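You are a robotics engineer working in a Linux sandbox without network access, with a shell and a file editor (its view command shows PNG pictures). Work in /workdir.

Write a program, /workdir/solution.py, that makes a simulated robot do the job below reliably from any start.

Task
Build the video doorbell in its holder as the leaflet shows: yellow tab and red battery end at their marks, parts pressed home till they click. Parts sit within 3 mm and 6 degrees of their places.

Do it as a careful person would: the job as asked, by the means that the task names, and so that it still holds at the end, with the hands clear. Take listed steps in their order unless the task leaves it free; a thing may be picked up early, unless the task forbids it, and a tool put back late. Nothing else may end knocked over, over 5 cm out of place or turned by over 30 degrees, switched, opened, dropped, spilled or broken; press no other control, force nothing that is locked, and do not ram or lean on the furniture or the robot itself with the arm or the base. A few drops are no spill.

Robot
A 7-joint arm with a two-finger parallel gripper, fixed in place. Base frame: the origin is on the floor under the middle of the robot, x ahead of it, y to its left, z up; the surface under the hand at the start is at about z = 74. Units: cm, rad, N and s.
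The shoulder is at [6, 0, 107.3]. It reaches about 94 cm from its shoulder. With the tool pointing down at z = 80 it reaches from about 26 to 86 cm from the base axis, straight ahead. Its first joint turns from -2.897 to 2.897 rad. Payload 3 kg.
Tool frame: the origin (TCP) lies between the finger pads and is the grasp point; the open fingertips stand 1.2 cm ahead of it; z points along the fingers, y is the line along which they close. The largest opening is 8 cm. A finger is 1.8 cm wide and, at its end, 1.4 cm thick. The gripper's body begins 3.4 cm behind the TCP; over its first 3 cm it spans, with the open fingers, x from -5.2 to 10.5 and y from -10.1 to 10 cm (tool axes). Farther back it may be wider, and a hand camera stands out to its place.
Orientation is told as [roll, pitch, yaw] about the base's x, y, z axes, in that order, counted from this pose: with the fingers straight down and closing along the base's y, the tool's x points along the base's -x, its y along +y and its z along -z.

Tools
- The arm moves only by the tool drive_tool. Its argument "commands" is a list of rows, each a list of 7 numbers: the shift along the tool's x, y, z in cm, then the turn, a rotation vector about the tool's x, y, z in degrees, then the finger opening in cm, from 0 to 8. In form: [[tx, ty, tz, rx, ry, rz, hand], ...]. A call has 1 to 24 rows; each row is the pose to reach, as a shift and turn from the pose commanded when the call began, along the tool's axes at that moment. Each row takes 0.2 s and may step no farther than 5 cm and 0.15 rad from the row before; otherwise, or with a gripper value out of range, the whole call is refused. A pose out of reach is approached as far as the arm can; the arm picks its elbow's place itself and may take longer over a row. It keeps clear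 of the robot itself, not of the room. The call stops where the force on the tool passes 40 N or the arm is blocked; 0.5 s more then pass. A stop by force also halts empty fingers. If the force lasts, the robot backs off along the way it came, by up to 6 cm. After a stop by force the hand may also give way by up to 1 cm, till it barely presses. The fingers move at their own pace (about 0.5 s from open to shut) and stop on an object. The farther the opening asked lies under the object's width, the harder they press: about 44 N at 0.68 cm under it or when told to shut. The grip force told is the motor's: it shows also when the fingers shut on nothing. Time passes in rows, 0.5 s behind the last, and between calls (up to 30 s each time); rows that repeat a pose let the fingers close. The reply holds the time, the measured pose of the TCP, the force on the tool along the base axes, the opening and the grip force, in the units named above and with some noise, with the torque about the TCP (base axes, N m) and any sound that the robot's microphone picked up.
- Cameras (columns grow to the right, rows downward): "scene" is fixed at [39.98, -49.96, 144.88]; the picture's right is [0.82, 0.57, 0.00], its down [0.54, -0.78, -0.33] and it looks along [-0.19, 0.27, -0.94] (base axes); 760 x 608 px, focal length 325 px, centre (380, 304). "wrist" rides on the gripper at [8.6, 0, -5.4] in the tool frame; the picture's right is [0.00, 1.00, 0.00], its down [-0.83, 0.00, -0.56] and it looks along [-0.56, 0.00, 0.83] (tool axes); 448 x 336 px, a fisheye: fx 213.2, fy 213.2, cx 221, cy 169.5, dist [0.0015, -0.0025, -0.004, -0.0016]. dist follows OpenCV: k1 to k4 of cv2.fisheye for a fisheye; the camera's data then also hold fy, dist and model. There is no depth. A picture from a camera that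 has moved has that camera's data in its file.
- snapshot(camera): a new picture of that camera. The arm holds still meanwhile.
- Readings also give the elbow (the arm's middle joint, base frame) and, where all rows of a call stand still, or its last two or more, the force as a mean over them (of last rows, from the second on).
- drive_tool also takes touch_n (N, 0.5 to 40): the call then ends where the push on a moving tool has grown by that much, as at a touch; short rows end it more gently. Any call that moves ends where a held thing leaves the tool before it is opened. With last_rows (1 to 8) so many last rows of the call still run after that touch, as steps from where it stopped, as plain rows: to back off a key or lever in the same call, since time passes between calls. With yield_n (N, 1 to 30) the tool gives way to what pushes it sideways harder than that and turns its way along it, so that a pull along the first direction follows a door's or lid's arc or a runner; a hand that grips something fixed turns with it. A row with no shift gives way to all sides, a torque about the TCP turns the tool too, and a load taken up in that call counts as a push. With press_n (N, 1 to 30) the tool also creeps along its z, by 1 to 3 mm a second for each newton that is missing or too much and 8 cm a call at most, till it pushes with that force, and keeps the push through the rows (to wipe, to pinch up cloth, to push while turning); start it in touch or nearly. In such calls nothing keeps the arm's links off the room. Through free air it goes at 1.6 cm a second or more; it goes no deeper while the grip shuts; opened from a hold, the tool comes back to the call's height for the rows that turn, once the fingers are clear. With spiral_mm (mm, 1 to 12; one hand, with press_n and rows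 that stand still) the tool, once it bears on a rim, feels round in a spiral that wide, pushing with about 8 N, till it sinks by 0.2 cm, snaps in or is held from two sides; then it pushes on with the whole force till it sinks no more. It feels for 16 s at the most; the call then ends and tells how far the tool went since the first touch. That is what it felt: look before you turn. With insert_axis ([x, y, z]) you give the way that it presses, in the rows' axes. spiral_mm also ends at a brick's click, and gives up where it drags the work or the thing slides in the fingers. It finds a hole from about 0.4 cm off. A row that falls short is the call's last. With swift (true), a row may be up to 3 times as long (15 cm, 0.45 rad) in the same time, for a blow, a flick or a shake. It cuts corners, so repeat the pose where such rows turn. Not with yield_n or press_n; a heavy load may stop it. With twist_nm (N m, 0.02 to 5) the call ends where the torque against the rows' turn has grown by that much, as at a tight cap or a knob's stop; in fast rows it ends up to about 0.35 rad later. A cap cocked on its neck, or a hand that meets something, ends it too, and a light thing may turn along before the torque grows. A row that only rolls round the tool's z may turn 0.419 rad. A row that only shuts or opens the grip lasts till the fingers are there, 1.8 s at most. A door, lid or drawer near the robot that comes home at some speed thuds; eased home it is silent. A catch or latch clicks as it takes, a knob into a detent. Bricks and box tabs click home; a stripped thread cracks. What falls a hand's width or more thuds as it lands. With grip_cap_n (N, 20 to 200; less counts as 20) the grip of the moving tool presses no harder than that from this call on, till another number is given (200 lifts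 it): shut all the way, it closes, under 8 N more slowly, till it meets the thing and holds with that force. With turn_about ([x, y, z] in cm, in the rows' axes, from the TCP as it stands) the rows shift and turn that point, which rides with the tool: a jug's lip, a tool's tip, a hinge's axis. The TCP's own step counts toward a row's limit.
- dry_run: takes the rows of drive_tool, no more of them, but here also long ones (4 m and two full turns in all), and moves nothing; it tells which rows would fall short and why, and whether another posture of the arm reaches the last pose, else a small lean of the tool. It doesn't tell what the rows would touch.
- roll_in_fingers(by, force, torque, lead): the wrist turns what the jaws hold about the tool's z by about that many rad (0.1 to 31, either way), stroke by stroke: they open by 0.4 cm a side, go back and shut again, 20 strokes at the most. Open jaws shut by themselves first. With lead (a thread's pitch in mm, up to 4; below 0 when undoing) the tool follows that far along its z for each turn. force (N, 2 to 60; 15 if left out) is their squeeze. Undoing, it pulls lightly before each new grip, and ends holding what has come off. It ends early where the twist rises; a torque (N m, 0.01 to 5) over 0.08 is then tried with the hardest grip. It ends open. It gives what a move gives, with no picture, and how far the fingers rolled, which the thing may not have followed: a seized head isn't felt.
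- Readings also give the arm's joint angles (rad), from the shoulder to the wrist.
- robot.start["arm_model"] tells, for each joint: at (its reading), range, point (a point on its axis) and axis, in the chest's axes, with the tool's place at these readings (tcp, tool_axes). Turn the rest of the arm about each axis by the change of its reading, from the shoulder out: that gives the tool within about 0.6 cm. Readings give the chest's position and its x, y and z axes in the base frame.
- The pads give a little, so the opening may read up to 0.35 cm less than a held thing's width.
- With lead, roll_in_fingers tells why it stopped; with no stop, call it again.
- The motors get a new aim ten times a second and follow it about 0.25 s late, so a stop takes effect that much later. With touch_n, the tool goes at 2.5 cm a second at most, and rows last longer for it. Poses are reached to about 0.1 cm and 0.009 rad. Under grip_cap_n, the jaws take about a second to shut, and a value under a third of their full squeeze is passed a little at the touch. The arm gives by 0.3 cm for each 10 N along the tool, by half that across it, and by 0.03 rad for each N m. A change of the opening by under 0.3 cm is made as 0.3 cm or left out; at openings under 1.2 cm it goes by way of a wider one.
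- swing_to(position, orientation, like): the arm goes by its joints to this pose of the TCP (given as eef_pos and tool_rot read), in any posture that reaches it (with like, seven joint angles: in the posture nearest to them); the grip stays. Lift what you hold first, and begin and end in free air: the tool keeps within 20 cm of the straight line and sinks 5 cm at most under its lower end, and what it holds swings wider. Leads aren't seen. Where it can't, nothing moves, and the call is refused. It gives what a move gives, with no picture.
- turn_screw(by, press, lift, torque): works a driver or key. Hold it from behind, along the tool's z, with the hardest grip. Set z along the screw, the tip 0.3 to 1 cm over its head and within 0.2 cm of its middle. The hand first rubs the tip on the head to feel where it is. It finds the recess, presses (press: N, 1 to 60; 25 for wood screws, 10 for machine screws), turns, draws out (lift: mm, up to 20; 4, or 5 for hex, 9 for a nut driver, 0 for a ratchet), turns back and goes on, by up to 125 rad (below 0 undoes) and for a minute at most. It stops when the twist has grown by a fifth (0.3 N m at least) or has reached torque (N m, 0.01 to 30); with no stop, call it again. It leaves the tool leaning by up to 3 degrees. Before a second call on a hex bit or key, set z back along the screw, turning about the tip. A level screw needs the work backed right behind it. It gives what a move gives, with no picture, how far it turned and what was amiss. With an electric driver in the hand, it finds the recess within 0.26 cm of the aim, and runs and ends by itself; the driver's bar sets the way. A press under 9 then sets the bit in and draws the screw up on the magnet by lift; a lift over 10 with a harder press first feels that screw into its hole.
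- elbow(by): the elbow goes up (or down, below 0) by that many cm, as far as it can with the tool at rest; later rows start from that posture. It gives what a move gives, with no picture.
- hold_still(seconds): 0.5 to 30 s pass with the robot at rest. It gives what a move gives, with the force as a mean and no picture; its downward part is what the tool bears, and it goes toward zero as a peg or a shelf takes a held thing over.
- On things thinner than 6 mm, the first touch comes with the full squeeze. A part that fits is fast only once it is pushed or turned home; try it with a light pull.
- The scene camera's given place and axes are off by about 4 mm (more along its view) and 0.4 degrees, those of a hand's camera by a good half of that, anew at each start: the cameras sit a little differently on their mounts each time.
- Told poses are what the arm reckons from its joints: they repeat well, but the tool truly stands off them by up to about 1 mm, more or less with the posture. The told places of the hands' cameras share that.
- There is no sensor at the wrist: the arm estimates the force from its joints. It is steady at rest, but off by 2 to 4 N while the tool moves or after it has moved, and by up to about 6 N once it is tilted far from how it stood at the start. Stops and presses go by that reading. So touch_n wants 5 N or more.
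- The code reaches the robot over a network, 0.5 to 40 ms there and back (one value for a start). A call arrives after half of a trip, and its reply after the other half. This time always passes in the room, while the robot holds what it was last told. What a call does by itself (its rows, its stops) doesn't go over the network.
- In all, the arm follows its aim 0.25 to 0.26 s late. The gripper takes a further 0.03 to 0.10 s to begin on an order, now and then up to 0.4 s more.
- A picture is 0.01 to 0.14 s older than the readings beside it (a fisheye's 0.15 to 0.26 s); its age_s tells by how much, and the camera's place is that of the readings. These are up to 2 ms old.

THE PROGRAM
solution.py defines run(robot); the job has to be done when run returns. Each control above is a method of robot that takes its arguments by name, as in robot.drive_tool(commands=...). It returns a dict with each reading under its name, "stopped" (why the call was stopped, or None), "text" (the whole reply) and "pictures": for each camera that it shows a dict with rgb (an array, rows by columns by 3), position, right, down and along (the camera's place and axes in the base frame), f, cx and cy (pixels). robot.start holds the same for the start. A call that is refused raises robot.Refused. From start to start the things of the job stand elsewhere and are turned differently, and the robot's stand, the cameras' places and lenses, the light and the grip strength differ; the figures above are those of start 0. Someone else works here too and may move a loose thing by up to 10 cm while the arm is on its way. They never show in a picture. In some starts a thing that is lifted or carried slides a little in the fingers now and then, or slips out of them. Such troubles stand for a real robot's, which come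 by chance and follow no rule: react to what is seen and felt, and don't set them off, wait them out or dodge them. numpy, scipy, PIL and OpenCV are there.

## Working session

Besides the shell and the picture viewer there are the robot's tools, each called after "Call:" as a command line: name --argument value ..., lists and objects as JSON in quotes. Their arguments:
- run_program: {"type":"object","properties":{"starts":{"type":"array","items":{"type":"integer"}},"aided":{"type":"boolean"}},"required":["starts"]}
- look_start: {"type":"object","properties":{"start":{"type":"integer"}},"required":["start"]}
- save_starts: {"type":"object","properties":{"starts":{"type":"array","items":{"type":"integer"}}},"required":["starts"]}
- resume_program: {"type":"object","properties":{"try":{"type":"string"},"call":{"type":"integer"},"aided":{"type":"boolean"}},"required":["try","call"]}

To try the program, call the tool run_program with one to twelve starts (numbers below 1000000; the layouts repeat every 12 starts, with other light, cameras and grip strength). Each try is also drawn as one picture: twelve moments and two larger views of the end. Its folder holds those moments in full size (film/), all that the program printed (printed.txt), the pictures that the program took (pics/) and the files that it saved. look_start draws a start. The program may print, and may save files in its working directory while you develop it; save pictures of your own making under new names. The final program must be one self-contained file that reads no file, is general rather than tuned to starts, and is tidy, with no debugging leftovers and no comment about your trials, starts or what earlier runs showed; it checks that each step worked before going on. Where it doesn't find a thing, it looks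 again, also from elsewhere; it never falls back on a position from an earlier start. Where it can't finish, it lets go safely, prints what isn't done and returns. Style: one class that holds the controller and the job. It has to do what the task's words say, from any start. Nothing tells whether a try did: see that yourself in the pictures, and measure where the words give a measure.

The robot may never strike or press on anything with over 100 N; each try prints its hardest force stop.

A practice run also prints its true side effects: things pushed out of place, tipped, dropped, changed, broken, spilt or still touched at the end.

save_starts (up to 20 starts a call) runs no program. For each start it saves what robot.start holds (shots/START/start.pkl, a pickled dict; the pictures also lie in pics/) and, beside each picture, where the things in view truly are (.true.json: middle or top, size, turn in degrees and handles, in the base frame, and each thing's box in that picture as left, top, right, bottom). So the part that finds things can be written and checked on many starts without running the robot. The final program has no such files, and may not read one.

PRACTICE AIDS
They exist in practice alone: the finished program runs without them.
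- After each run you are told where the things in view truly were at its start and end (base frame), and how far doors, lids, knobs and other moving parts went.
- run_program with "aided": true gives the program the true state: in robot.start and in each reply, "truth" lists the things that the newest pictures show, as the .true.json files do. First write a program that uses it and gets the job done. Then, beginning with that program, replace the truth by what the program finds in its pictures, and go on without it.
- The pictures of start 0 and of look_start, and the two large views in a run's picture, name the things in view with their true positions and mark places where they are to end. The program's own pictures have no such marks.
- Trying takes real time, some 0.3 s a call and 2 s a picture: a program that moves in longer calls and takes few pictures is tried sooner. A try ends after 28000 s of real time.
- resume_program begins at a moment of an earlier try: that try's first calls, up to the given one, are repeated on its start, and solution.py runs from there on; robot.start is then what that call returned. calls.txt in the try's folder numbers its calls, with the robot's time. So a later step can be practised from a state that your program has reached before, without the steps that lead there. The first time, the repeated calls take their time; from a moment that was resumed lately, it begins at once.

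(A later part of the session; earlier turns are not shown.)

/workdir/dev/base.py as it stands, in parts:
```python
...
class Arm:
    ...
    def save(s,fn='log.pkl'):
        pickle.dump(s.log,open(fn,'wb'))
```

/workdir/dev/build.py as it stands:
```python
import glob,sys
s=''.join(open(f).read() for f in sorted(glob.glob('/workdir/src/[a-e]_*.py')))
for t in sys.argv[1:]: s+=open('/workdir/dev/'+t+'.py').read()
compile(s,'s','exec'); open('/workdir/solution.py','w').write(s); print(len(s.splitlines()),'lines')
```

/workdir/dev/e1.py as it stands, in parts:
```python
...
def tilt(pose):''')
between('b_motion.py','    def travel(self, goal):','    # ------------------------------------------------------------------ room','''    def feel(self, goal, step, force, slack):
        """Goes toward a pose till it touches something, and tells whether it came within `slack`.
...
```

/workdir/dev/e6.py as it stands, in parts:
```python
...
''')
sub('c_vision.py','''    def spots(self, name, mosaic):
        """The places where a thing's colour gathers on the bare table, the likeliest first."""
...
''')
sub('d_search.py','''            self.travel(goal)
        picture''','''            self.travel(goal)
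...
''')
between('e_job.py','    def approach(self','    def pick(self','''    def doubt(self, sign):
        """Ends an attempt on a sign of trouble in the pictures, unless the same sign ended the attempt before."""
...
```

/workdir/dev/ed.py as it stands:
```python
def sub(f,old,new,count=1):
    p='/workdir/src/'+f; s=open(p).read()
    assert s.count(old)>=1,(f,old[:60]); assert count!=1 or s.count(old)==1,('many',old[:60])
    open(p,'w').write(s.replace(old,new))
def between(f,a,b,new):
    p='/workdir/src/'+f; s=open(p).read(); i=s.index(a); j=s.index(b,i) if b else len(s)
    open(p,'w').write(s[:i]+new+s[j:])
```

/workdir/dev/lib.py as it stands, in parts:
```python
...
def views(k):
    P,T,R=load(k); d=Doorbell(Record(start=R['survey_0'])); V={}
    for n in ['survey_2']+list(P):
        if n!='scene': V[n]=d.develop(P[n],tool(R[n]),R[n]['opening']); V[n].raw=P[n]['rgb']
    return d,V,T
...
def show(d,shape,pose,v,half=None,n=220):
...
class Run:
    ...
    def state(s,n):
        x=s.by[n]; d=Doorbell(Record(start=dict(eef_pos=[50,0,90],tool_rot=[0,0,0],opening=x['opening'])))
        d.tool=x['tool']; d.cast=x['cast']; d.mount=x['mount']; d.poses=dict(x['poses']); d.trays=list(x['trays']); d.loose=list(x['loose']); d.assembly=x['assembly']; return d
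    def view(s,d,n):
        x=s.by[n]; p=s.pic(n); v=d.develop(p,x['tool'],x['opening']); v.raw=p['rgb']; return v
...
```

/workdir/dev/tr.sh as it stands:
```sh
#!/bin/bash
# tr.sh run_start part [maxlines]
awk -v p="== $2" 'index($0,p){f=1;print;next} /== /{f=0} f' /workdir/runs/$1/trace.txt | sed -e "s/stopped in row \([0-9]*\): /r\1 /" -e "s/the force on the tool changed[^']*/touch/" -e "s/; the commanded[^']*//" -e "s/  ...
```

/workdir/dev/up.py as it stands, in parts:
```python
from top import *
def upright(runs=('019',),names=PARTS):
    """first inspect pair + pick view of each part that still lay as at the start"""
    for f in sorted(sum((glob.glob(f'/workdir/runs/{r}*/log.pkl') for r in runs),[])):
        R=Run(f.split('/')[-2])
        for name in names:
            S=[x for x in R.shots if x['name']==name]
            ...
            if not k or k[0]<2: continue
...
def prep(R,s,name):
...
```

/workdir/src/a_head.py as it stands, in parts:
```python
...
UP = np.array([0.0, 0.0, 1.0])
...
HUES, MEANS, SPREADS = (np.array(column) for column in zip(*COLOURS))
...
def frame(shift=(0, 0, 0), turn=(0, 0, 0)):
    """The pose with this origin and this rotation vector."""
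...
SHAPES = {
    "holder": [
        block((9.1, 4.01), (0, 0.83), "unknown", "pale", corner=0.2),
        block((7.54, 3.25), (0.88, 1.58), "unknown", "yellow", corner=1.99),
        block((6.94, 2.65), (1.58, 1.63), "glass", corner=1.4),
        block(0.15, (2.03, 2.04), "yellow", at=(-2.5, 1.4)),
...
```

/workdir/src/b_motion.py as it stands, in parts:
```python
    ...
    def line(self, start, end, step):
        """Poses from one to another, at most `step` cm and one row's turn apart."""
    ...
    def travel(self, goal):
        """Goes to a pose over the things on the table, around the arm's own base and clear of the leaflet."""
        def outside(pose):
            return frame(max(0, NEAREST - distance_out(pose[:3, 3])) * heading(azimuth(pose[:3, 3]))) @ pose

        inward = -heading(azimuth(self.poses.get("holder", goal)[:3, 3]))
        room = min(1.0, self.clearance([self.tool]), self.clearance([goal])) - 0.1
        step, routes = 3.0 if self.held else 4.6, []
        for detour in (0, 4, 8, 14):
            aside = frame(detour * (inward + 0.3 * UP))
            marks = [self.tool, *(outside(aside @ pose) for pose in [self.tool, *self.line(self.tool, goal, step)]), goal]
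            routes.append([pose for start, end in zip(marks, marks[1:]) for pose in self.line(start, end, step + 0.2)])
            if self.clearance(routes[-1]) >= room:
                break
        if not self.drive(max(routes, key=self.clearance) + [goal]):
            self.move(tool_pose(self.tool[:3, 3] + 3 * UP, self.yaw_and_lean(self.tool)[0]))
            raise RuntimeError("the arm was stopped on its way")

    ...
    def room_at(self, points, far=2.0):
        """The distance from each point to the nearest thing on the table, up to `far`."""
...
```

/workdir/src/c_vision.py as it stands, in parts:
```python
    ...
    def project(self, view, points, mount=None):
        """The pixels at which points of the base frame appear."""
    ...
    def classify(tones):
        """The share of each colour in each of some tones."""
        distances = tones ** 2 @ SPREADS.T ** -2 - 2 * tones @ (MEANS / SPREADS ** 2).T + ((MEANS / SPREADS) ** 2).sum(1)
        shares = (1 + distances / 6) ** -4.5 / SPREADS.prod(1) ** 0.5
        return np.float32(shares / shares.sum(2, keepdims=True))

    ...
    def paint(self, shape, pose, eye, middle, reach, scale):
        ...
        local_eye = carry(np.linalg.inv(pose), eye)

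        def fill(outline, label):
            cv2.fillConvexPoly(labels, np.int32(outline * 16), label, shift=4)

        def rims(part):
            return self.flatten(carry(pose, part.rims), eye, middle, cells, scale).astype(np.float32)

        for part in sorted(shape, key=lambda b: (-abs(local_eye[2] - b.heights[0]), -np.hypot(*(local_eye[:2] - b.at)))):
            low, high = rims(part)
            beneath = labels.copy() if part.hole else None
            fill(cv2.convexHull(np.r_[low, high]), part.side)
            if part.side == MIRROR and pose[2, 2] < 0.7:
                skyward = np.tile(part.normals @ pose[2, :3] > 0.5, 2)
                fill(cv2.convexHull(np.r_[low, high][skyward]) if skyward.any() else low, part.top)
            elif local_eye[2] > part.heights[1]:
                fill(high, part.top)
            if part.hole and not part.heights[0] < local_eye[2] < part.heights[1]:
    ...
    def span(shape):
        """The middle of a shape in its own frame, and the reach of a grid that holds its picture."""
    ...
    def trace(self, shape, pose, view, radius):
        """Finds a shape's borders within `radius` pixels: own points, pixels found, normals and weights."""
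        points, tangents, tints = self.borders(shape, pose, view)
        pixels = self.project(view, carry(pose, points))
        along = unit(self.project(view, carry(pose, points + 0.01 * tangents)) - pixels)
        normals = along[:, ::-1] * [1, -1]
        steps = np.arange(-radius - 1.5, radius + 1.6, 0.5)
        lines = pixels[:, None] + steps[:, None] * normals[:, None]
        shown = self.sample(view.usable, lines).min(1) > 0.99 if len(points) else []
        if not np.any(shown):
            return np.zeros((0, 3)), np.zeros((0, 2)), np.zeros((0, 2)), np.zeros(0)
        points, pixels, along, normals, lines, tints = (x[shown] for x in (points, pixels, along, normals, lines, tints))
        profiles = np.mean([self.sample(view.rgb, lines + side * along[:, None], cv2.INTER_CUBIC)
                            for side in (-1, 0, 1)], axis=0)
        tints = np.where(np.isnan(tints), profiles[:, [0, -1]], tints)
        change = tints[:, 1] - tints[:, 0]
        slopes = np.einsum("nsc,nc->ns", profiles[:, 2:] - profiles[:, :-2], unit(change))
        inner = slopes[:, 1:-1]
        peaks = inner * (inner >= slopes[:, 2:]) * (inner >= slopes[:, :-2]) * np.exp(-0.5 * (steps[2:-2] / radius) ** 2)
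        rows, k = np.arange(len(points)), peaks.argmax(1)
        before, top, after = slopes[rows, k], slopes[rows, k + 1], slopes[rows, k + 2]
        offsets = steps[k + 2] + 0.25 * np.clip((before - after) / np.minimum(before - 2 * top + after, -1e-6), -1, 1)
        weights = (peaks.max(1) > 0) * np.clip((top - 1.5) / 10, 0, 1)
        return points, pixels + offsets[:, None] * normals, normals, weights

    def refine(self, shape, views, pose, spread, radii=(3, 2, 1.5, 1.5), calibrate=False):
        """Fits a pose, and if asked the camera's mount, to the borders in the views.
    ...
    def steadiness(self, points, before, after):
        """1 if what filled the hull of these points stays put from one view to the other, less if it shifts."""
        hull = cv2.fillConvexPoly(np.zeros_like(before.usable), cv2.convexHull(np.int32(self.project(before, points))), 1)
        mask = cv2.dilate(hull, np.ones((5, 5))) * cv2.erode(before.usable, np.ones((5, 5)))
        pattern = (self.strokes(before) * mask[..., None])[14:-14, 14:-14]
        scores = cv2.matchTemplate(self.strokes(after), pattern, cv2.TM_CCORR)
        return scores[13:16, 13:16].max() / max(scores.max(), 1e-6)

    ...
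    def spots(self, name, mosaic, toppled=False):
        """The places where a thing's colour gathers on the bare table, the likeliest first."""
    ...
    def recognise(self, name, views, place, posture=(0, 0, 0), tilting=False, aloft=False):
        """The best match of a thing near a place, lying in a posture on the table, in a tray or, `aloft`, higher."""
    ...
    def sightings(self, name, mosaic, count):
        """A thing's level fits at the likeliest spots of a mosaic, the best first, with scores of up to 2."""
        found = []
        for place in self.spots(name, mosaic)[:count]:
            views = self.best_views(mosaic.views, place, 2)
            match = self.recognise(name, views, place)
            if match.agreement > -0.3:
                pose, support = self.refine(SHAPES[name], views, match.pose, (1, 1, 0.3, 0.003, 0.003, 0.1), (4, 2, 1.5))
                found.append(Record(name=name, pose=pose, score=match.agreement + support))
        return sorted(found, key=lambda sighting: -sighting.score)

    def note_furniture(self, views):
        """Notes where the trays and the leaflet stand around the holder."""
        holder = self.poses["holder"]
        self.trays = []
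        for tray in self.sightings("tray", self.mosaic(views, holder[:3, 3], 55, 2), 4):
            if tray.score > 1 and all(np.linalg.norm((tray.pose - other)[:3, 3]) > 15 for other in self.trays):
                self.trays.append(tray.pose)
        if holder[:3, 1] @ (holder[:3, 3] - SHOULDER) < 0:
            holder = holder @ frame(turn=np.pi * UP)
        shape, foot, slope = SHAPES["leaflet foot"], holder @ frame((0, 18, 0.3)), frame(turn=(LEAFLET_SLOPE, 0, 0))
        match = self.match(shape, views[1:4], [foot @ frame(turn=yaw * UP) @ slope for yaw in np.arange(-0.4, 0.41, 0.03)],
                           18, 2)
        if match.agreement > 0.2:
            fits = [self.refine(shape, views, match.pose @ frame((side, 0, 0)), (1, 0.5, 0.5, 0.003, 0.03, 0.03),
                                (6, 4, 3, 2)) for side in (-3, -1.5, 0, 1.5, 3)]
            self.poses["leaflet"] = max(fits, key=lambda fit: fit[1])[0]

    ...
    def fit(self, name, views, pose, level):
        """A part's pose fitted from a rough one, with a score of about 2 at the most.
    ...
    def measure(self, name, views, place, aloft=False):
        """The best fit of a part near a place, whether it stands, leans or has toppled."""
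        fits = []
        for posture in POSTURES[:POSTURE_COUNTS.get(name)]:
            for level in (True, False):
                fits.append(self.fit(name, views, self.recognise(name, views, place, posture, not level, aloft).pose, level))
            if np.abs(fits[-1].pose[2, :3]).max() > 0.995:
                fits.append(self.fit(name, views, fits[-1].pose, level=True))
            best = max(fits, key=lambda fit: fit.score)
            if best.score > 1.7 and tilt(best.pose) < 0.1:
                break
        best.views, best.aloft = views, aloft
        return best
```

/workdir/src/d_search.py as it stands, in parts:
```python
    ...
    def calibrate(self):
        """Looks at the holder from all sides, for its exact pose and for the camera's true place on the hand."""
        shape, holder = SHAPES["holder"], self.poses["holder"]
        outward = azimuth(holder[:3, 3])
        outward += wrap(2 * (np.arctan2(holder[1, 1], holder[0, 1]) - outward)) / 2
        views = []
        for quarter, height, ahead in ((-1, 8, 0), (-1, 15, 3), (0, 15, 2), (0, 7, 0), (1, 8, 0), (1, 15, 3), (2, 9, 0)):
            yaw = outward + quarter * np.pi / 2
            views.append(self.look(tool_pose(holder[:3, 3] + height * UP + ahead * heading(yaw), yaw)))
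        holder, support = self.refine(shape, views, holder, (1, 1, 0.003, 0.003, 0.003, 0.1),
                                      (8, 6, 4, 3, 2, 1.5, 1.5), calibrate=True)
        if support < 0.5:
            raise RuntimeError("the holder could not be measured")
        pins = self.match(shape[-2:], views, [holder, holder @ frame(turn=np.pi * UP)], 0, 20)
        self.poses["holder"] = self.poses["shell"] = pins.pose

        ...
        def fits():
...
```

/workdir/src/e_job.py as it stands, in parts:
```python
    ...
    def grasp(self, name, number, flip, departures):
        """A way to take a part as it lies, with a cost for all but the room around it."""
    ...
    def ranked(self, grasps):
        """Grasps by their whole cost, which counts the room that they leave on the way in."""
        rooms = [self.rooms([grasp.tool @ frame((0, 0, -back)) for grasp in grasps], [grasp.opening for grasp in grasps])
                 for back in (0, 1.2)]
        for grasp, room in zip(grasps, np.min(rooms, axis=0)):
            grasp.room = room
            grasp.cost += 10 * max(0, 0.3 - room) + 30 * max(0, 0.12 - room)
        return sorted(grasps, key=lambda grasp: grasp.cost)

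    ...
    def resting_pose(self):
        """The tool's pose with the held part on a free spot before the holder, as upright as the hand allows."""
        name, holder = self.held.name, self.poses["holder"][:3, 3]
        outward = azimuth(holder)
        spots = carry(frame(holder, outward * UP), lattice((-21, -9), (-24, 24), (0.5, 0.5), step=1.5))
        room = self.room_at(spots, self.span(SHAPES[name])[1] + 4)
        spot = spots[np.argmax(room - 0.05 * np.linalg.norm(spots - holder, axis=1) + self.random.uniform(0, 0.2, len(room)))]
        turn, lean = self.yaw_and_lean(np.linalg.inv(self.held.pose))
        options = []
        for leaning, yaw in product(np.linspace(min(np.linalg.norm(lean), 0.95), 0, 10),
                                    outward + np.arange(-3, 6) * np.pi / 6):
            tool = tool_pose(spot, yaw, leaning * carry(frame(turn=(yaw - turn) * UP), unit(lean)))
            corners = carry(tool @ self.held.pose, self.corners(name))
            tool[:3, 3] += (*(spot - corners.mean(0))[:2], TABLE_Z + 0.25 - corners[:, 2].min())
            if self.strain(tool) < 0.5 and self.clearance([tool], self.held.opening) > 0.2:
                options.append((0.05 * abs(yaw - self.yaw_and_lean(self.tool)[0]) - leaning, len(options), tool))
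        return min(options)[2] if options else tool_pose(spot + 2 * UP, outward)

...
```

```bash
cd /workdir/dev; export OMP_NUM_THREADS=1 OPENBLAS_NUM_THREADS=1
python - <<'E'
from ed import *
sub('b_motion.py','''        step, routes = 3.0 if self.held else 4.6, []
''','''        step, routes = 3.0 if self.held else 4.6, []
        straight = [self.tool, *self.line(self.tool, goal, step)]
''')
sub('b_motion.py','''for pose in [self.tool, *self.line(self.tool, goal, step)]), goal]''','''for pose in straight), goal]''')
sub('c_vision.py','''        distances = tones ** 2 @ SPREADS.T ** -2 - 2 * tones @ (MEANS / SPREADS ** 2).T + ((MEANS / SPREADS) ** 2).sum(1)
''','''        weights = SPREADS ** -2
        distances = tones ** 2 @ weights.T - 2 * tones @ (MEANS * weights).T + (MEANS ** 2 * weights).sum(1)
''')
sub('c_vision.py','''        for part in sorted(shape, key=lambda b: (-abs(local_eye[2] - b.heights[0]), -np.hypot(*(local_eye[:2] - b.at)))):
''','''        def nearness(part):
            return -abs(local_eye[2] - part.heights[0]), -np.hypot(*(local_eye[:2] - part.at))

        for part in sorted(shape, key=nearness):
''')
sub('c_vision.py','''        points, pixels, along, normals, lines, tints = (x[shown] for x in (points, pixels, along, normals, lines, tints))
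''','''        points, pixels, along, normals, lines, tints = (
            values[shown] for values in (points, pixels, along, normals, lines, tints))
''')
sub('c_vision.py','''        peaks = inner * (inner >= slopes[:, 2:]) * (inner >= slopes[:, :-2]) * np.exp(-0.5 * (steps[2:-2] / radius) ** 2)
''','''        highest = (inner >= slopes[:, 2:]) & (inner >= slopes[:, :-2])
        peaks = inner * highest * np.exp(-0.5 * (steps[2:-2] / radius) ** 2)
''')
sub('c_vision.py','''        hull = cv2.fillConvexPoly(np.zeros_like(before.usable), cv2.convexHull(np.int32(self.project(before, points))), 1)
''','''        outline = cv2.convexHull(np.int32(self.project(before, points)))
        hull = cv2.fillConvexPoly(np.zeros_like(before.usable), outline, 1)
''')
sub('c_vision.py','''                pose, support = self.refine(SHAPES[name], views, match.pose, (1, 1, 0.3, 0.003, 0.003, 0.1), (4, 2, 1.5))
''','''                spread = (1, 1, 0.3, 0.003, 0.003, 0.1)
                pose, support = self.refine(SHAPES[name], views, match.pose, spread, (4, 2, 1.5))
''')
sub('c_vision.py','''        match = self.match(shape, views[1:4], [foot @ frame(turn=yaw * UP) @ slope for yaw in np.arange(-0.4, 0.41, 0.03)],
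                           18, 2)
''','''        poses = [foot @ frame(turn=yaw * UP) @ slope for yaw in np.arange(-0.4, 0.41, 0.03)]
        match = self.match(shape, views[1:4], poses, 18, 2)
''')
sub('c_vision.py','''                fits.append(self.fit(name, views, self.recognise(name, views, place, posture, not level, aloft).pose, level))
''','''                match = self.recognise(name, views, place, posture, not level, aloft)
                fits.append(self.fit(name, views, match.pose, level))
''')
sub('d_search.py','''        for quarter, height, ahead in ((-1, 8, 0), (-1, 15, 3), (0, 15, 2), (0, 7, 0), (1, 8, 0), (1, 15, 3), (2, 9, 0)):
''','''        stands = ((-1, 8, 0), (-1, 15, 3), (0, 15, 2), (0, 7, 0), (1, 8, 0), (1, 15, 3), (2, 9, 0))
        for quarter, height, ahead in stands:
''')
sub('e_job.py','''        rooms = [self.rooms([grasp.tool @ frame((0, 0, -back)) for grasp in grasps], [grasp.opening for grasp in grasps])
                 for back in (0, 1.2)]
''','''        openings = [grasp.opening for grasp in grasps]
        rooms = [self.rooms([grasp.tool @ frame((0, 0, -back)) for grasp in grasps], openings) for back in (0, 1.2)]
''')
sub('e_job.py','''        room = self.room_at(spots, self.span(SHAPES[name])[1] + 4)
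        spot = spots[np.argmax(room - 0.05 * np.linalg.norm(spots - holder, axis=1) + self.random.uniform(0, 0.2, len(room)))]
''','''        room = self.room_at(spots, self.span(SHAPES[name])[1] + 4) + self.random.uniform(0, 0.2, len(spots))
        spot = spots[np.argmax(room - 0.05 * np.linalg.norm(spots - holder, axis=1))]
''')
E
awk 'length>120{print FILENAME": "FNR": "$0}' ../src/*.py; python build.py tail
```

```text
1422 lines
```

Call:
run_program --starts '[63,72,73,74,76,77,78,79,80,81,82,83]' --aided true

```text
start 63: the program ran to its end; ended at 631 s after 342 calls; force stops 0; side effects: none; picture: runs/023_start63/film.png
truly, at the start (base frame, cm): doorbell board middle [19.9, 70.0, 76.0], turned -141.0 degrees; speaker middle [38.7, 76.5, 74.8], turned 131.0 degrees; light ring middle [68.2, 20.6, 76.0], turned -154.0 degrees; lens seal middle [43.2, 35.9, 74.8], turned 38.0 degrees; doorbell module middle [37.2, 41.5, 75.0], turned 139.0 degrees; battery middle [55.9, 60.8, 74.8], turned -66.0 degrees; bell button middle [33.9, 44.8, 74.9], turned -133.0 degrees; doorbell cover middle [68.5, 32.6, 76.0], turned -68.0 degrees; lens bezel middle [17.3, 40.0, 74.5], turned -162.0 degrees; kit tray middle [27.1, 66.0, 74.8], turned -45.0 degrees
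truly, at the end (base frame, cm): light ring middle [47.4, 45.6, 76.9], turned -60.0 degrees; bell button middle [47.3, 45.6, 77.3], turned -78.0 degrees; doorbell cover middle [44.4, 48.7, 76.9], turned -45.0 degrees; lens bezel middle [41.4, 51.6, 78.4], turned -121.0 degrees; doorbell shell middle [44.4, 48.7, 75.4], turned -45.0 degrees; leaflet middle [69.9, 65.9, 87.3], turned -46.0 degrees; kit tray middle [27.0, 66.0, 74.8], turned -45.0 degrees; kit tray middle [65.8, 30.0, 74.8], turned -65.0 degrees
The doorbell is built.

start 72: the program ran to its end; ended at 546 s after 298 calls; force stops 0; side effects: none; picture: runs/023_start72/film.png
truly, at the start (base frame, cm): doorbell board middle [67.6, -28.6, 76.4], turned 134.0 degrees; speaker middle [55.1, -41.5, 75.6], turned -153.0 degrees; light ring middle [9.6, -70.4, 76.0], turned -91.0 degrees; lens seal middle [35.7, -39.2, 74.8], turned 79.0 degrees; doorbell module middle [26.6, -37.8, 75.0], turned 155.0 degrees; battery middle [27.2, -30.5, 74.8], turned 112.0 degrees; bell button middle [33.2, -57.6, 75.3], turned -71.0 degrees; doorbell cover middle [17.6, -63.1, 76.0], turned -137.0 degrees; lens bezel middle [68.3, -39.5, 74.5], turned -95.0 degrees; kit tray middle [55.4, -30.6, 74.8], turned -135.0 degrees; doorbell shell middle [38.0, -47.9, 75.4], turned -135.0 degrees
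truly, at the end (base frame, cm): light ring middle [35.1, -50.9, 76.9], turned 31.0 degrees; bell button middle [35.1, -50.9, 77.3], turned -104.0 degrees; doorbell cover middle [38.1, -47.9, 76.9], turned -135.0 degrees; lens bezel middle [41.0, -45.0, 78.4], turned -45.0 degrees; doorbell shell middle [38.1, -47.9, 75.4], turned -135.0 degrees; kit tray middle [55.4, -30.6, 74.8], turned -135.0 degrees; leaflet middle [55.0, -69.4, 87.3], turned -125.0 degrees; kit tray middle [14.2, -61.5, 74.8], turned -134.0 degrees
Setback: the button is not where it was.
The doorbell is built.

start 73: the program ran to its end; ended at 458 s after 266 calls; force stops 0; side effects: none; picture: runs/023_start73/film.png
truly, at the start (base frame, cm): doorbell board middle [61.0, 21.8, 75.5], turned 67.0 degrees; speaker middle [59.7, 31.2, 75.6], turned -26.0 degrees; light ring middle [75.7, -21.5, 75.2], turned -11.0 degrees; lens seal middle [57.7, -30.6, 75.6], turned 38.0 degrees; doorbell module middle [48.3, -0.7, 75.0], turned 48.0 degrees; battery middle [42.2, 27.5, 74.8], turned -134.0 degrees; bell button middle [39.5, -6.3, 74.9], turned 95.0 degrees; doorbell cover middle [64.4, -25.3, 76.0], turned -93.0 degrees; lens bezel middle [63.0, 14.9, 75.3], turned -104.0 degrees; kit tray middle [62.0, 22.3, 74.8], turned -89.0 degrees
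truly, at the end (base frame, cm): light ring middle [60.8, -6.2, 76.9], turned 76.0 degrees; bell button middle [60.8, -6.3, 77.3], turned 172.0 degrees; doorbell cover middle [60.8, -2.0, 76.9], turned -91.0 degrees; lens bezel middle [60.8, 2.2, 78.4], turned -50.0 degrees; doorbell shell middle [60.8, -2.0, 75.4], turned -90.0 degrees; kit tray middle [61.9, 22.2, 74.8], turned -89.0 degrees; leaflet middle [85.7, 9.5, 87.3], turned -88.0 degrees; kit tray middle [60.8, -26.5, 74.8], turned -90.0 degrees
The doorbell is built.

start 74: the program ran to its end; ended at 1918 s after 887 calls; force stops 1, the hardest at 40 N; side effects: none; picture: runs/023_start74/film.png
truly, at the start (base frame, cm): doorbell board middle [60.7, 27.6, 74.7], turned 6.0 degrees; speaker middle [76.4, -3.0, 74.8], turned -131.0 degrees; light ring middle [68.4, -24.9, 75.2], turned 160.0 degrees; lens seal middle [75.5, -8.2, 74.8], turned -121.0 degrees; doorbell module middle [77.7, -20.0, 75.0], turned -105.0 degrees; battery middle [51.8, 10.4, 74.8], turned -19.0 degrees; bell button middle [57.8, -41.7, 75.7], turned 152.0 degrees; doorbell cover middle [54.1, -12.7, 75.2], turned 113.0 degrees; lens bezel middle [38.6, 9.7, 74.5], turned -150.0 degrees; doorbell shell middle [65.8, -12.0, 75.4], turned -90.0 degrees; kit tray middle [65.8, 12.5, 74.8], turned -90.0 degrees; leaflet middle [91.8, -8.3, 87.3], turned -90.0 degrees
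truly, at the end (base frame, cm): doorbell board middle [65.9, -12.0, 76.2], turned -91.0 degrees; speaker middle [65.5, -13.8, 76.5], turned -91.0 degrees; light ring middle [65.8, -16.2, 76.9], turned -108.0 degrees; lens seal middle [65.9, -7.8, 76.9], turned -74.0 degrees; doorbell module middle [65.9, -7.8, 76.7], turned -92.0 degrees; battery middle [65.9, -11.4, 76.6], turned -91.0 degrees; bell button middle [65.8, -16.2, 77.3], turned -97.0 degrees; doorbell cover middle [44.9, -8.7, 75.2], turned -102.0 degrees; lens bezel middle [38.6, 9.7, 74.5], turned -150.0 degrees; doorbell shell middle [65.9, -12.0, 75.4], turned -90.0 degrees; kit tray middle [52.5, -36.1, 74.8], turned -98.0 degrees; kit tray middle [65.8, 12.5, 74.8], turned -90.0 degrees
Setback: the board is not where it was.
Setback: the battery is not where it was.
Setback: the battery slid in the fingers.
Setback: the battery is not where it was.
Setback: the speaker did not go home.
Setback: the speaker does not sit in its place.
Setback: the speaker slipped out of the fingers.
Setback: the speaker does not sit in its place.
Setback: the speaker does not sit in its place.
Setback: the speaker did not go home.
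Setback: the button is not where it was.
Setback: the seal slipped out of the fingers.
Setback: the fingers did not close on the seal as planned.
Setback: the cover is not where it was.
Setback: the cover did not go home.
Setback: the cover is not where it was.
Setback: the cover slid in the fingers.
Setback: the cover is not where it was.
Setback: the cover slid in the fingers.
Setback: the cover is not where it was.
Setback: the cover slid in the fingers.
Setback: the cover is not where it was.
Setback: the cover slid in the fingers.
Setback: the cover slipped out of the fingers.
Setback: the cover is not where it was.
Setback: the cover did not go home.
Setback: the cover is not where it was.
Stopped: the cover would not go in. Not fitted: cover, bezel.

start 76: the program ran to its end; ended at 714 s after 406 calls; force stops 0; side effects: none; picture: runs/023_start76/film.png
truly, at the start (base frame, cm): doorbell board middle [72.8, 50.5, 76.4], turned 174.0 degrees; speaker middle [62.2, 18.7, 74.8], turned -48.0 degrees; light ring middle [84.7, -17.1, 75.2], turned -129.0 degrees; lens seal middle [47.7, -20.3, 74.8], turned -66.0 degrees; doorbell module middle [82.8, 13.4, 75.0], turned 44.0 degrees; battery middle [65.0, 34.9, 75.6], turned -96.0 degrees; bell button middle [79.6, 18.0, 74.9], turned 9.0 degrees; doorbell cover middle [74.2, -11.8, 76.0], turned -93.0 degrees; lens bezel middle [60.3, 23.6, 74.5], turned 168.0 degrees; kit tray middle [64.6, 40.7, 74.8], turned -89.0 degrees
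truly, at the end (base frame, cm): light ring middle [70.9, 8.8, 76.9], turned -26.0 degrees; bell button middle [70.8, 8.8, 77.3], turned 65.0 degrees; doorbell cover middle [70.8, 13.0, 76.9], turned -90.0 degrees; lens bezel middle [70.8, 17.2, 78.4], turned -137.0 degrees; doorbell shell middle [70.8, 13.0, 75.4], turned -90.0 degrees; leaflet middle [99.2, 10.3, 87.3], turned -87.0 degrees; kit tray middle [70.5, -12.9, 74.8], turned -90.0 degrees; kit tray middle [64.6, 40.7, 74.8], turned -89.0 degrees
Setback: the battery slid in the fingers.
Setback: the light ring slid in the fingers.
Setback: the seal slipped out of the fingers.
The doorbell is built.

start 77: the program ran to its end; ended at 500 s after 294 calls; force stops 0; side effects: none; picture: runs/023_start77/film.png
truly, at the start (base frame, cm): doorbell board middle [68.5, 9.5, 76.4], turned -96.0 degrees; speaker middle [45.7, 25.9, 74.8], turned 47.0 degrees; light ring middle [36.0, -31.0, 75.2], turned 8.0 degrees; lens seal middle [42.8, -26.4, 74.8], turned 163.0 degrees; doorbell module middle [48.3, -10.1, 75.0], turned 129.0 degrees; battery middle [59.7, 30.6, 75.6], turned 6.0 degrees; bell button middle [46.7, -4.2, 74.9], turned -20.0 degrees; doorbell cover middle [65.4, -31.8, 76.0], turned -95.0 degrees; lens bezel middle [60.0, 21.6, 75.3], turned 5.0 degrees; kit tray middle [62.0, 21.0, 74.8], turned -94.0 degrees
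truly, at the end (base frame, cm): light ring middle [60.9, -11.3, 76.9], turned 122.0 degrees; bell button middle [60.8, -11.3, 77.3], turned 59.0 degrees; doorbell cover middle [60.8, -7.0, 76.9], turned -90.0 degrees; lens bezel middle [60.8, -2.8, 78.4], turned 59.0 degrees; doorbell shell middle [60.8, -7.0, 75.4], turned -90.0 degrees; leaflet middle [85.6, -1.1, 87.3], turned -86.0 degrees; kit tray middle [62.0, 21.2, 74.8], turned -94.0 degrees; kit tray middle [61.8, -32.9, 74.8], turned -92.0 degrees
Setback: the button is not where it was.
The doorbell is built.

start 78: the program ran to its end; ended at 499 s after 301 calls; force stops 0; side effects: none; picture: runs/023_start78/film.png
truly, at the start (base frame, cm): doorbell board middle [49.6, 53.0, 75.2], turned -13.0 degrees; speaker middle [22.1, 47.5, 74.8], turned 33.0 degrees; light ring middle [64.8, 3.6, 75.2], turned 142.0 degrees; lens seal middle [61.3, 49.0, 74.8], turned -149.0 degrees; doorbell module middle [34.3, 63.2, 75.8], turned 162.0 degrees; battery middle [21.0, 70.1, 75.6], turned 67.0 degrees; bell button middle [74.4, 25.5, 75.7], turned 150.0 degrees; doorbell cover middle [63.7, 23.0, 76.0], turned 120.0 degrees; lens bezel middle [40.7, 35.7, 74.5], turned 140.0 degrees; kit tray middle [63.6, 27.5, 74.8], turned -48.0 degrees; doorbell shell middle [47.9, 45.1, 75.4], turned -45.0 degrees
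truly, at the end (base frame, cm): light ring middle [51.0, 42.2, 76.9], turned -100.0 degrees; bell button middle [51.0, 42.2, 77.3], turned -167.0 degrees; doorbell cover middle [48.0, 45.1, 76.9], turned -45.0 degrees; lens bezel middle [45.0, 48.1, 78.4], turned -147.0 degrees; doorbell shell middle [48.0, 45.1, 75.4], turned -45.0 degrees; leaflet middle [62.3, 68.4, 87.3], turned -48.0 degrees; kit tray middle [63.6, 27.5, 74.8], turned -48.0 degrees; kit tray middle [27.4, 66.2, 74.8], turned -43.0 degrees
The doorbell is built.

start 79: the program ran to its end; ended at 432 s after 263 calls; force stops 0; side effects: none; picture: runs/023_start79/film.png
truly, at the start (base frame, cm): doorbell board middle [21.8, 48.4, 76.4], turned 81.0 degrees; speaker middle [49.7, 57.4, 74.8], turned 119.0 degrees; light ring middle [76.5, 20.6, 76.0], turned 90.0 degrees; lens seal middle [36.5, 34.5, 74.8], turned -52.0 degrees; doorbell module middle [53.6, 51.1, 75.0], turned 57.0 degrees; battery middle [11.3, 65.4, 74.8], turned 116.0 degrees; bell button middle [40.8, 39.7, 74.9], turned -153.0 degrees; doorbell cover middle [61.3, 18.6, 76.0], turned 156.0 degrees; lens bezel middle [41.3, 66.3, 74.5], turned 179.0 degrees; kit tray middle [27.6, 56.8, 74.8], turned -49.0 degrees; doorbell shell middle [47.9, 45.1, 75.4], turned -45.0 degrees
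truly, at the end (base frame, cm): light ring middle [51.0, 42.1, 76.9], turned -178.0 degrees; bell button middle [51.0, 42.1, 77.3], turned -100.0 degrees; doorbell cover middle [48.0, 45.1, 76.9], turned -45.0 degrees; lens bezel middle [45.0, 48.1, 78.4], turned -127.0 degrees; doorbell shell middle [48.0, 45.1, 75.4], turned -45.0 degrees; leaflet middle [64.4, 68.5, 87.3], turned -44.0 degrees; kit tray middle [27.6, 56.8, 74.8], turned -49.0 degrees; kit tray middle [67.0, 22.7, 74.8], turned -15.0 degrees
The doorbell is built.

start 80: the program ran to its end; ended at 441 s after 264 calls; force stops 0; side effects: none; picture: runs/023_start80/film.png
truly, at the start (base frame, cm): doorbell board middle [59.4, 23.9, 76.0], turned -9.0 degrees; speaker middle [49.5, 12.6, 74.8], turned 143.0 degrees; light ring middle [47.4, -3.9, 75.2], turned 117.0 degrees; lens seal middle [58.3, -45.3, 74.8], turned -140.0 degrees; doorbell module middle [68.9, 2.4, 75.0], turned 146.0 degrees; battery middle [66.9, 16.5, 75.6], turned -102.0 degrees; bell button middle [50.0, 1.3, 74.9], turned 150.0 degrees; doorbell cover middle [58.4, -25.3, 76.0], turned 154.0 degrees; lens bezel middle [48.7, 7.2, 74.5], turned -21.0 degrees; doorbell shell middle [60.8, -2.0, 75.4], turned -90.0 degrees; kit tray middle [64.2, 25.8, 74.8], turned -93.0 degrees
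truly, at the end (base frame, cm): light ring middle [60.8, -6.3, 76.9], turned -171.0 degrees; bell button middle [60.7, -6.2, 77.3], turned -151.0 degrees; doorbell cover middle [60.8, -2.0, 76.9], turned -90.0 degrees; lens bezel middle [60.8, 2.2, 78.4], turned 49.0 degrees; doorbell shell middle [60.8, -2.0, 75.4], turned -90.0 degrees; leaflet middle [86.3, -11.0, 87.3], turned -86.0 degrees; kit tray middle [59.9, -25.4, 74.8], turned -90.0 degrees; kit tray middle [64.2, 25.8, 74.8], turned -93.0 degrees
The doorbell is built.

start 81: the program ran to its end; ended at 509 s after 300 calls; force stops 0; side effects: none; picture: runs/023_start81/film.png
truly, at the start (base frame, cm): doorbell board middle [54.9, 21.3, 76.4], turned -142.0 degrees; speaker middle [66.9, 34.5, 75.6], turned 118.0 degrees; light ring middle [82.7, -19.3, 75.2], turned -83.0 degrees; lens seal middle [51.0, -6.7, 74.8], turned 133.0 degrees; doorbell module middle [49.8, 11.9, 75.0], turned -129.0 degrees; battery middle [63.3, 40.2, 75.6], turned -43.0 degrees; bell button middle [59.5, -7.3, 75.3], turned -70.0 degrees; doorbell cover middle [54.6, -25.2, 76.0], turned -38.0 degrees; lens bezel middle [72.0, 8.6, 74.5], turned -177.0 degrees; kit tray middle [57.2, -24.3, 74.8], turned -71.0 degrees
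truly, at the end (base frame, cm): light ring middle [60.7, -1.3, 76.9], turned 0.0 degrees; bell button middle [60.8, -1.2, 77.3], turned -68.0 degrees; doorbell cover middle [60.8, 3.0, 76.9], turned -90.0 degrees; lens bezel middle [60.8, 7.2, 78.4], turned -99.0 degrees; doorbell shell middle [60.8, 3.0, 75.4], turned -90.0 degrees; leaflet middle [88.4, 13.7, 87.3], turned -91.0 degrees; kit tray middle [57.2, -24.3, 74.8], turned -71.0 degrees; kit tray middle [63.1, 30.9, 74.8], turned -104.0 degrees
Setback: the speaker slid in the fingers.
The doorbell is built.

start 82: the program ran to its end; ended at 526 s after 304 calls; force stops 0; side effects: none; picture: runs/023_start82/film.png
truly, at the start (base frame, cm): doorbell board middle [18.4, 55.1, 75.6], turned 160.0 degrees; speaker middle [39.2, 51.1, 74.8], turned 170.0 degrees; light ring middle [37.8, 41.7, 75.2], turned -76.0 degrees; lens seal middle [46.8, 31.9, 74.8], turned -21.0 degrees; doorbell module middle [51.8, 61.2, 75.0], turned 158.0 degrees; battery middle [24.7, 82.9, 74.8], turned 83.0 degrees; bell button middle [55.0, 47.0, 74.9], turned -171.0 degrees; doorbell cover middle [69.9, 32.9, 76.0], turned -48.0 degrees; lens bezel middle [31.3, 52.8, 75.3], turned -8.0 degrees; kit tray middle [30.6, 62.4, 74.8], turned -45.0 degrees; doorbell shell middle [47.9, 45.1, 75.4], turned -45.0 degrees
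truly, at the end (base frame, cm): light ring middle [50.8, 42.0, 76.9], turned -1.0 degrees; bell button middle [50.8, 42.1, 77.3], turned -90.0 degrees; doorbell cover middle [47.9, 45.1, 76.9], turned -45.0 degrees; lens bezel middle [44.9, 48.1, 78.4], turned 60.0 degrees; doorbell shell middle [47.9, 45.1, 75.4], turned -45.0 degrees; leaflet middle [72.8, 59.6, 87.3], turned -47.0 degrees; kit tray middle [68.2, 29.5, 74.8], turned -45.0 degrees; kit tray middle [30.6, 62.4, 74.8], turned -45.0 degrees
The doorbell is built.

start 83: the program ran to its end; ended at 546 s after 308 calls; force stops 0; side effects: none; picture: runs/023_start83/film.png
truly, at the start (base frame, cm): doorbell board middle [46.2, 33.7, 74.7], turned 129.0 degrees; speaker middle [63.0, 47.4, 74.8], turned 158.0 degrees; light ring middle [75.7, 27.0, 75.2], turned -69.0 degrees; lens seal middle [64.6, 41.4, 74.8], turned -33.0 degrees; doorbell module middle [55.4, 52.1, 75.0], turned -166.0 degrees; battery middle [33.7, 50.3, 75.6], turned -55.0 degrees; bell button middle [56.1, 28.1, 74.9], turned -119.0 degrees; doorbell cover middle [70.4, 20.6, 76.0], turned 157.0 degrees; lens bezel middle [14.4, 49.6, 74.5], turned 59.0 degrees; kit tray middle [66.8, 19.3, 74.8], turned -43.0 degrees
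truly, at the end (base frame, cm): light ring middle [54.4, 38.6, 76.9], turned 18.0 degrees; bell button middle [54.5, 38.6, 77.3], turned -124.0 degrees; doorbell cover middle [51.5, 41.6, 76.9], turned -45.0 degrees; lens bezel middle [48.5, 44.6, 78.4], turned 97.0 degrees; doorbell shell middle [51.5, 41.6, 75.4], turned -45.0 degrees; leaflet middle [72.7, 59.0, 87.3], turned -42.0 degrees; kit tray middle [34.2, 59.0, 74.8], turned -45.0 degrees; kit tray middle [66.8, 19.3, 74.8], turned -43.0 degrees
The doorbell is built.
```

```bash
cd /workdir/dev; export OMP_NUM_THREADS=1 OPENBLAS_NUM_THREADS=1
grep -h " holder " ../runs/02[23]*/trace.txt | cut -c11-150; ./tr.sh 023_start74 board 14;  ./tr.sh 023_start74 cover 26; grep -i "force" ../runs/023_start74/trace.txt | head -3
python - <<'E'
from up import *
R=Run('023_start74'); S=[x for x in R.shots if x['tag']=='calibrate']; x=[x for x in R.shots if x['name']=='board'][0]
d=R.state(x['n']); V=[R.view(d,s['n']) for s in S]
ims=[show(d,SHAPES['holder'],d.poses['holder'],v,11,300) for v in V]+[cv2.resize(V[3].raw,(300,300))]
Image.fromarray(np.vstack([np.hstack(ims[:4]),np.hstack(ims[4:])])).save('/workdir/v/a.png')
E
```

```text
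holder 37.98 -47.92 74.00 |0.0 0.3 -135.4 [err -0.0 -0.0 -0.4 y-0 true tilt 0] mount 8.56 -0.01 -4.86 |-26.7 -27.1 87.3 trays 2 missing []
holder 60.78 -1.98 74.00 |0.1 0.0 -90.1 [err -0.0 0.0 -0.4 y-0 true tilt 0] mount 8.40 0.02 -5.33 |-26.8 -26.7 87.3 trays 2 missing []
holder 65.81 -12.01 74.00 |0.1 -0.0 -90.2 [err 0.0 -0.0 -0.4 y-0 true tilt 0] mount 8.14 0.15 -5.15 |-26.9 -26.7 87.2 trays 2 missing []
holder 44.41 48.66 74.00 |0.1 -0.0 -45.0 [err 0.0 -0.0 -0.4 y-0 true tilt 0] mount 8.27 0.06 -5.20 |-27.0 -26.6 87.2 trays 2 missing ['speak
holder 70.89 12.98 74.00 |0.1 -0.0 -90.4 [err 0.1 -0.0 -0.4 y-0 true tilt 0] mount 8.52 0.07 -5.23 |-26.8 -27.1 87.4 trays 2 missing []
holder 60.70 -6.99 74.00 |-0.1 0.2 -90.4 [err -0.1 0.0 -0.4 y-0 true tilt 0] mount 8.39 0.11 -5.48 |-26.6 -26.4 87.1 trays 2 missing []
holder 47.92 45.11 74.00 |0.1 -0.2 -45.3 [err 0.0 0.0 -0.4 y-0 true tilt 0] mount 8.92 -0.05 -5.69 |-26.7 -27.0 87.1 trays 2 missing []
holder 47.90 45.09 74.00 |0.2 -0.1 -45.2 [err -0.0 -0.0 -0.4 y-0 true tilt 0] mount 8.44 0.10 -5.16 |-26.8 -27.1 87.1 trays 2 missing []
holder 60.78 -2.02 74.00 |0.1 -0.1 -89.7 [err -0.0 -0.0 -0.4 y0 true tilt 0] mount 8.29 0.11 -5.37 |-27.0 -26.3 86.6 trays 2 missing []
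holder 60.77 2.96 74.00 |-0.1 -0.1 -90.0 [err -0.0 -0.0 -0.4 y-0 true tilt 0] mount 8.34 -0.09 -5.42 |-26.8 -26.8 87.6 trays 2 missing []
holder 47.93 45.13 74.00 |-0.0 0.1 -45.4 [err 0.0 0.0 -0.4 y-0 true tilt 0] mount 8.68 0.11 -5.62 |-26.7 -26.5 87.3 trays 2 missing []
holder 51.49 41.46 74.00 |-0.0 0.0 -45.0 [err -0.0 -0.1 -0.4 y0 true tilt 0] mount 8.63 -0.12 -5.70 |-26.9 -26.4 86.9 trays 2 missing []
holder 44.42 48.67 74.00 |-0.0 0.0 -45.4 [err 0.0 -0.0 -0.4 y-0 true tilt 0] mount 8.27 0.14 -5.18 |-26.9 -26.8 87.5 trays 2 missing ['speak
holder 38.04 -47.95 74.00 |-0.0 -0.0 -135.1 [err 0.0 -0.0 -0.4 y-0 true tilt 0] mount 8.65 -0.04 -5.53 |-26.7 -26.8 87.3 trays 2 missing []
holder 60.79 -1.99 74.00 |0.1 -0.0 -90.3 [err -0.0 0.0 -0.4 y-0 true tilt 0] mount 8.37 0.03 -5.37 |-26.9 -26.7 87.4 trays 2 missing []
holder 65.45 -12.35 74.00 |0.0 0.0 -90.5 [err -0.3 -0.4 -0.4 y-0 true tilt 0] mount 8.65 -0.26 -5.44 |-27.5 -27.0 87.4 trays 2 missing ['sea
holder 70.80 12.98 74.00 |0.0 0.0 -90.0 [err 0.0 -0.0 -0.4 y-0 true tilt 0] mount 8.56 0.29 -5.67 |-27.2 -26.7 87.0 trays 2 missing []
holder 60.79 -6.96 74.00 |0.0 -0.1 -89.9 [err -0.0 0.0 -0.4 y0 true tilt 0] mount 8.47 0.09 -5.43 |-27.1 -26.8 86.9 trays 2 missing []
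holder 48.01 45.16 74.00 |0.1 0.1 -45.1 [err 0.1 0.1 -0.4 y-0 true tilt 0] mount 8.34 0.07 -5.57 |-27.0 -26.3 87.2 trays 2 missing []
holder 47.89 45.08 74.00 |-0.0 0.1 -45.2 [err -0.0 -0.0 -0.4 y-0 true tilt 0] mount 8.55 0.08 -5.53 |-26.8 -27.0 87.0 trays 2 missing []
holder 60.83 -1.94 74.00 |0.1 -0.1 -90.1 [err 0.0 0.1 -0.4 y-0 true tilt 0] mount 8.38 0.01 -5.49 |-26.7 -26.7 87.2 trays 2 missing []
holder 60.76 2.94 74.00 |0.0 -0.0 -90.1 [err -0.0 -0.1 -0.4 y-0 true tilt 0] mount 8.30 -0.19 -5.20 |-26.9 -26.8 87.1 trays 2 missing []
holder 47.92 45.08 74.00 |-0.0 -0.0 -45.4 [err 0.0 -0.0 -0.4 y-0 true tilt 0] mount 8.20 0.10 -5.40 |-26.5 -27.4 87.5 trays 2 missing []
holder 51.45 41.57 74.00 |-0.0 -0.0 -45.3 [err -0.1 -0.0 -0.4 y-0 true tilt 0] mount 8.59 0.10 -5.47 |-27.2 -26.7 87.5 trays 2 missing ['lig
 42 65.7 == board
 46 70.4 inspect [60.6 27.1] score 1.65 level True z -0.03 tilt 0 [err -0.1 -0.5 -0.1 y-0 true tilt 0]
 48 92.7 pick direct False cost 3.7 lean 0 pitch 0 strain 0.0 room 0.33 kind 1 [err -0.1 -0.5 -0.1 y-0 true tilt 0] o 2.25
 48 92.7 !! pick the board is not where it was
 54 99.7 inspect [60.6 27.1] score 1.68 level True z 0.02 tilt 0 [err -0.1 -0.5 -0.0 y-0 true tilt 0]
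 61 127.7 pick direct False cost 3.6 lean 1 pitch 1 strain 0.0 room 0.41 kind 1 [err -0.1 -0.5 -0.0 y-0 true tilt 0] o 0.79
 65 136.4 call put_down {'touch_n': 5} ['r13 touch'] F [2. 0. 1.] z 1.86 o 0.79 
 68 140.6 put_down tilt 0 lowest -0.03
 72 144.4 inspect [47.5 0.7] score 1.80 level True z -0.04 tilt 0 [err -0.3 -0.3 -0.1 y-1 true tilt 0]
 79 157.7 pick direct True cost 0.0 lean 0 pitch 0 strain 0.0 room 0.31 kind 0 [err -0.3 -0.3 -0.1 y-1 true tilt 0] o 3.58
 81 161.4 steady 1.00
 84 166.2 call insert {'touch_n': 6} ['r8 touch'] F [0. 0. 2.] z 3.57 o 3.58 
 84 166.2 at h 2.08 xy -0.02 0.03 F 2
 85 181.8 call insert {'press_n': 10, 'spiral_mm': 4} ['r3 it sank and bears again, or is held from two sides'] F [-1. -1. 2.] z 3.35 o 3.58 
681 1533.7 == cover
685 1537.2 inspect [ 53.7 -13.1] score 2.03 level True z 0.02 tilt 0 [err -0.4 -0.2 0.0 y-1 true tilt 0]
687 1542.1 pick direct True cost 0.1 lean 0 pitch 0 strain 0.0 room 0.53 kind 0 [err -0.4 -0.2 0.0 y-1 true tilt 0] o 6.03
687 1542.1 !! pick the cover is not where it was
693 1549.2 inspect [ 53.7 -12.9] score 2.03 level True z 0.06 tilt 0 [err -0.4 -0.2 0.1 y-1 true tilt 0]
695 1554.1 rival score 1.69 level True tilt 0
700 1563.2 pick direct True cost 0.1 lean 0 pitch 0 strain 0.0 room 0.53 kind 0 [err -0.4 -0.2 0.1 y-1 true tilt 0] o 4.92
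702 1568.3 steady 1.00
705 1574.8 call insert {'touch_n': 6} ['r19 touch'] F [2. 0. 1.] z 4.34 o 4.92 
705 1574.8 at h 2.10 xy -0.04 0.02 F 1
706 1583.8 call insert {'press_n': 10, 'spiral_mm': 4} ['r3 it sank and bears again, or is held from two sides'] F [ 2. -1. 1.] z 4.08 o 4.92 
706 1583.8 at h 1.84 xy -0.47 0.40 F 1
707 1585.0 at h 1.84 xy -0.48 0.40 F 0
711 1593.9 call insert {'touch_n': 6} ['r19 touch'] F [ 3. -1. -0.] z 4.34 o 4.92 
711 1593.9 at h 2.10 xy -0.03 -0.00 F -0
712 1602.9 call insert {'press_n': 10, 'spiral_mm': 4} ['r3 it sank and bears again, or is held from two sides'] F [ 2. -0. 0.] z 4.09 o 4.92 
712 1602.9 at h 1.85 xy -0.46 0.40 F 0
713 1604.0 at h 1.84 xy -0.46 0.40 F -0
714 1606.6 !! insert the cover did not go home
717 1613.8 call put_down {'touch_n': 5} ['r13 touch'] F [ 2. -1. 0.] z 2.20 o 4.92 
720 1617.5 put_down tilt 0 lowest -0.06
724 1623.0 inspect [44.8 -9. ] score 2.11 level True z -0.05 tilt 0 [err -0.4 -0.3 -0.0 y-0 true tilt 0]
726 1628.4 pick direct True cost 0.1 lean 0 pitch 0 strain 0.0 room 0.53 kind 0 [err -0.4 -0.3 -0.0 y-0 true tilt 0] o 6.0
726 1628.4 !! pick the cover is not where it was
732 1636.6 inspect [44.4 -9.3] score 2.11 level True z 0.01 tilt 0 [err -0.4 -0.3 0.0 y-0 true tilt 0]
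739 1649.6 pick direct True cost 0.1 lean 0 pitch 0 strain 0.0 room 0.53 kind 0 [err -0.4 -0.3 0.0 y-0 true tilt 0] o 4.87
 65 136.4    call put_down {'touch_n': 5} ['stopped in row 13: the force on the tool changed by as much as was asked; the commanded po'] F [2. 0. 1.] z 1.86 o 0.79 
 84 166.2    call insert {'touch_n': 6} ['stopped in row 8: the force on the tool changed by as much as was asked; the commanded pos'] F [0. 0. 2.] z 3.57 o 3.58 
109 242.8    call insert {'touch_n': 6} ['stopped in row 8: the force on the tool changed by as much as was asked; the commanded pos'] F [ 1. -1.  1.] z 4.67 o 1.31 
```

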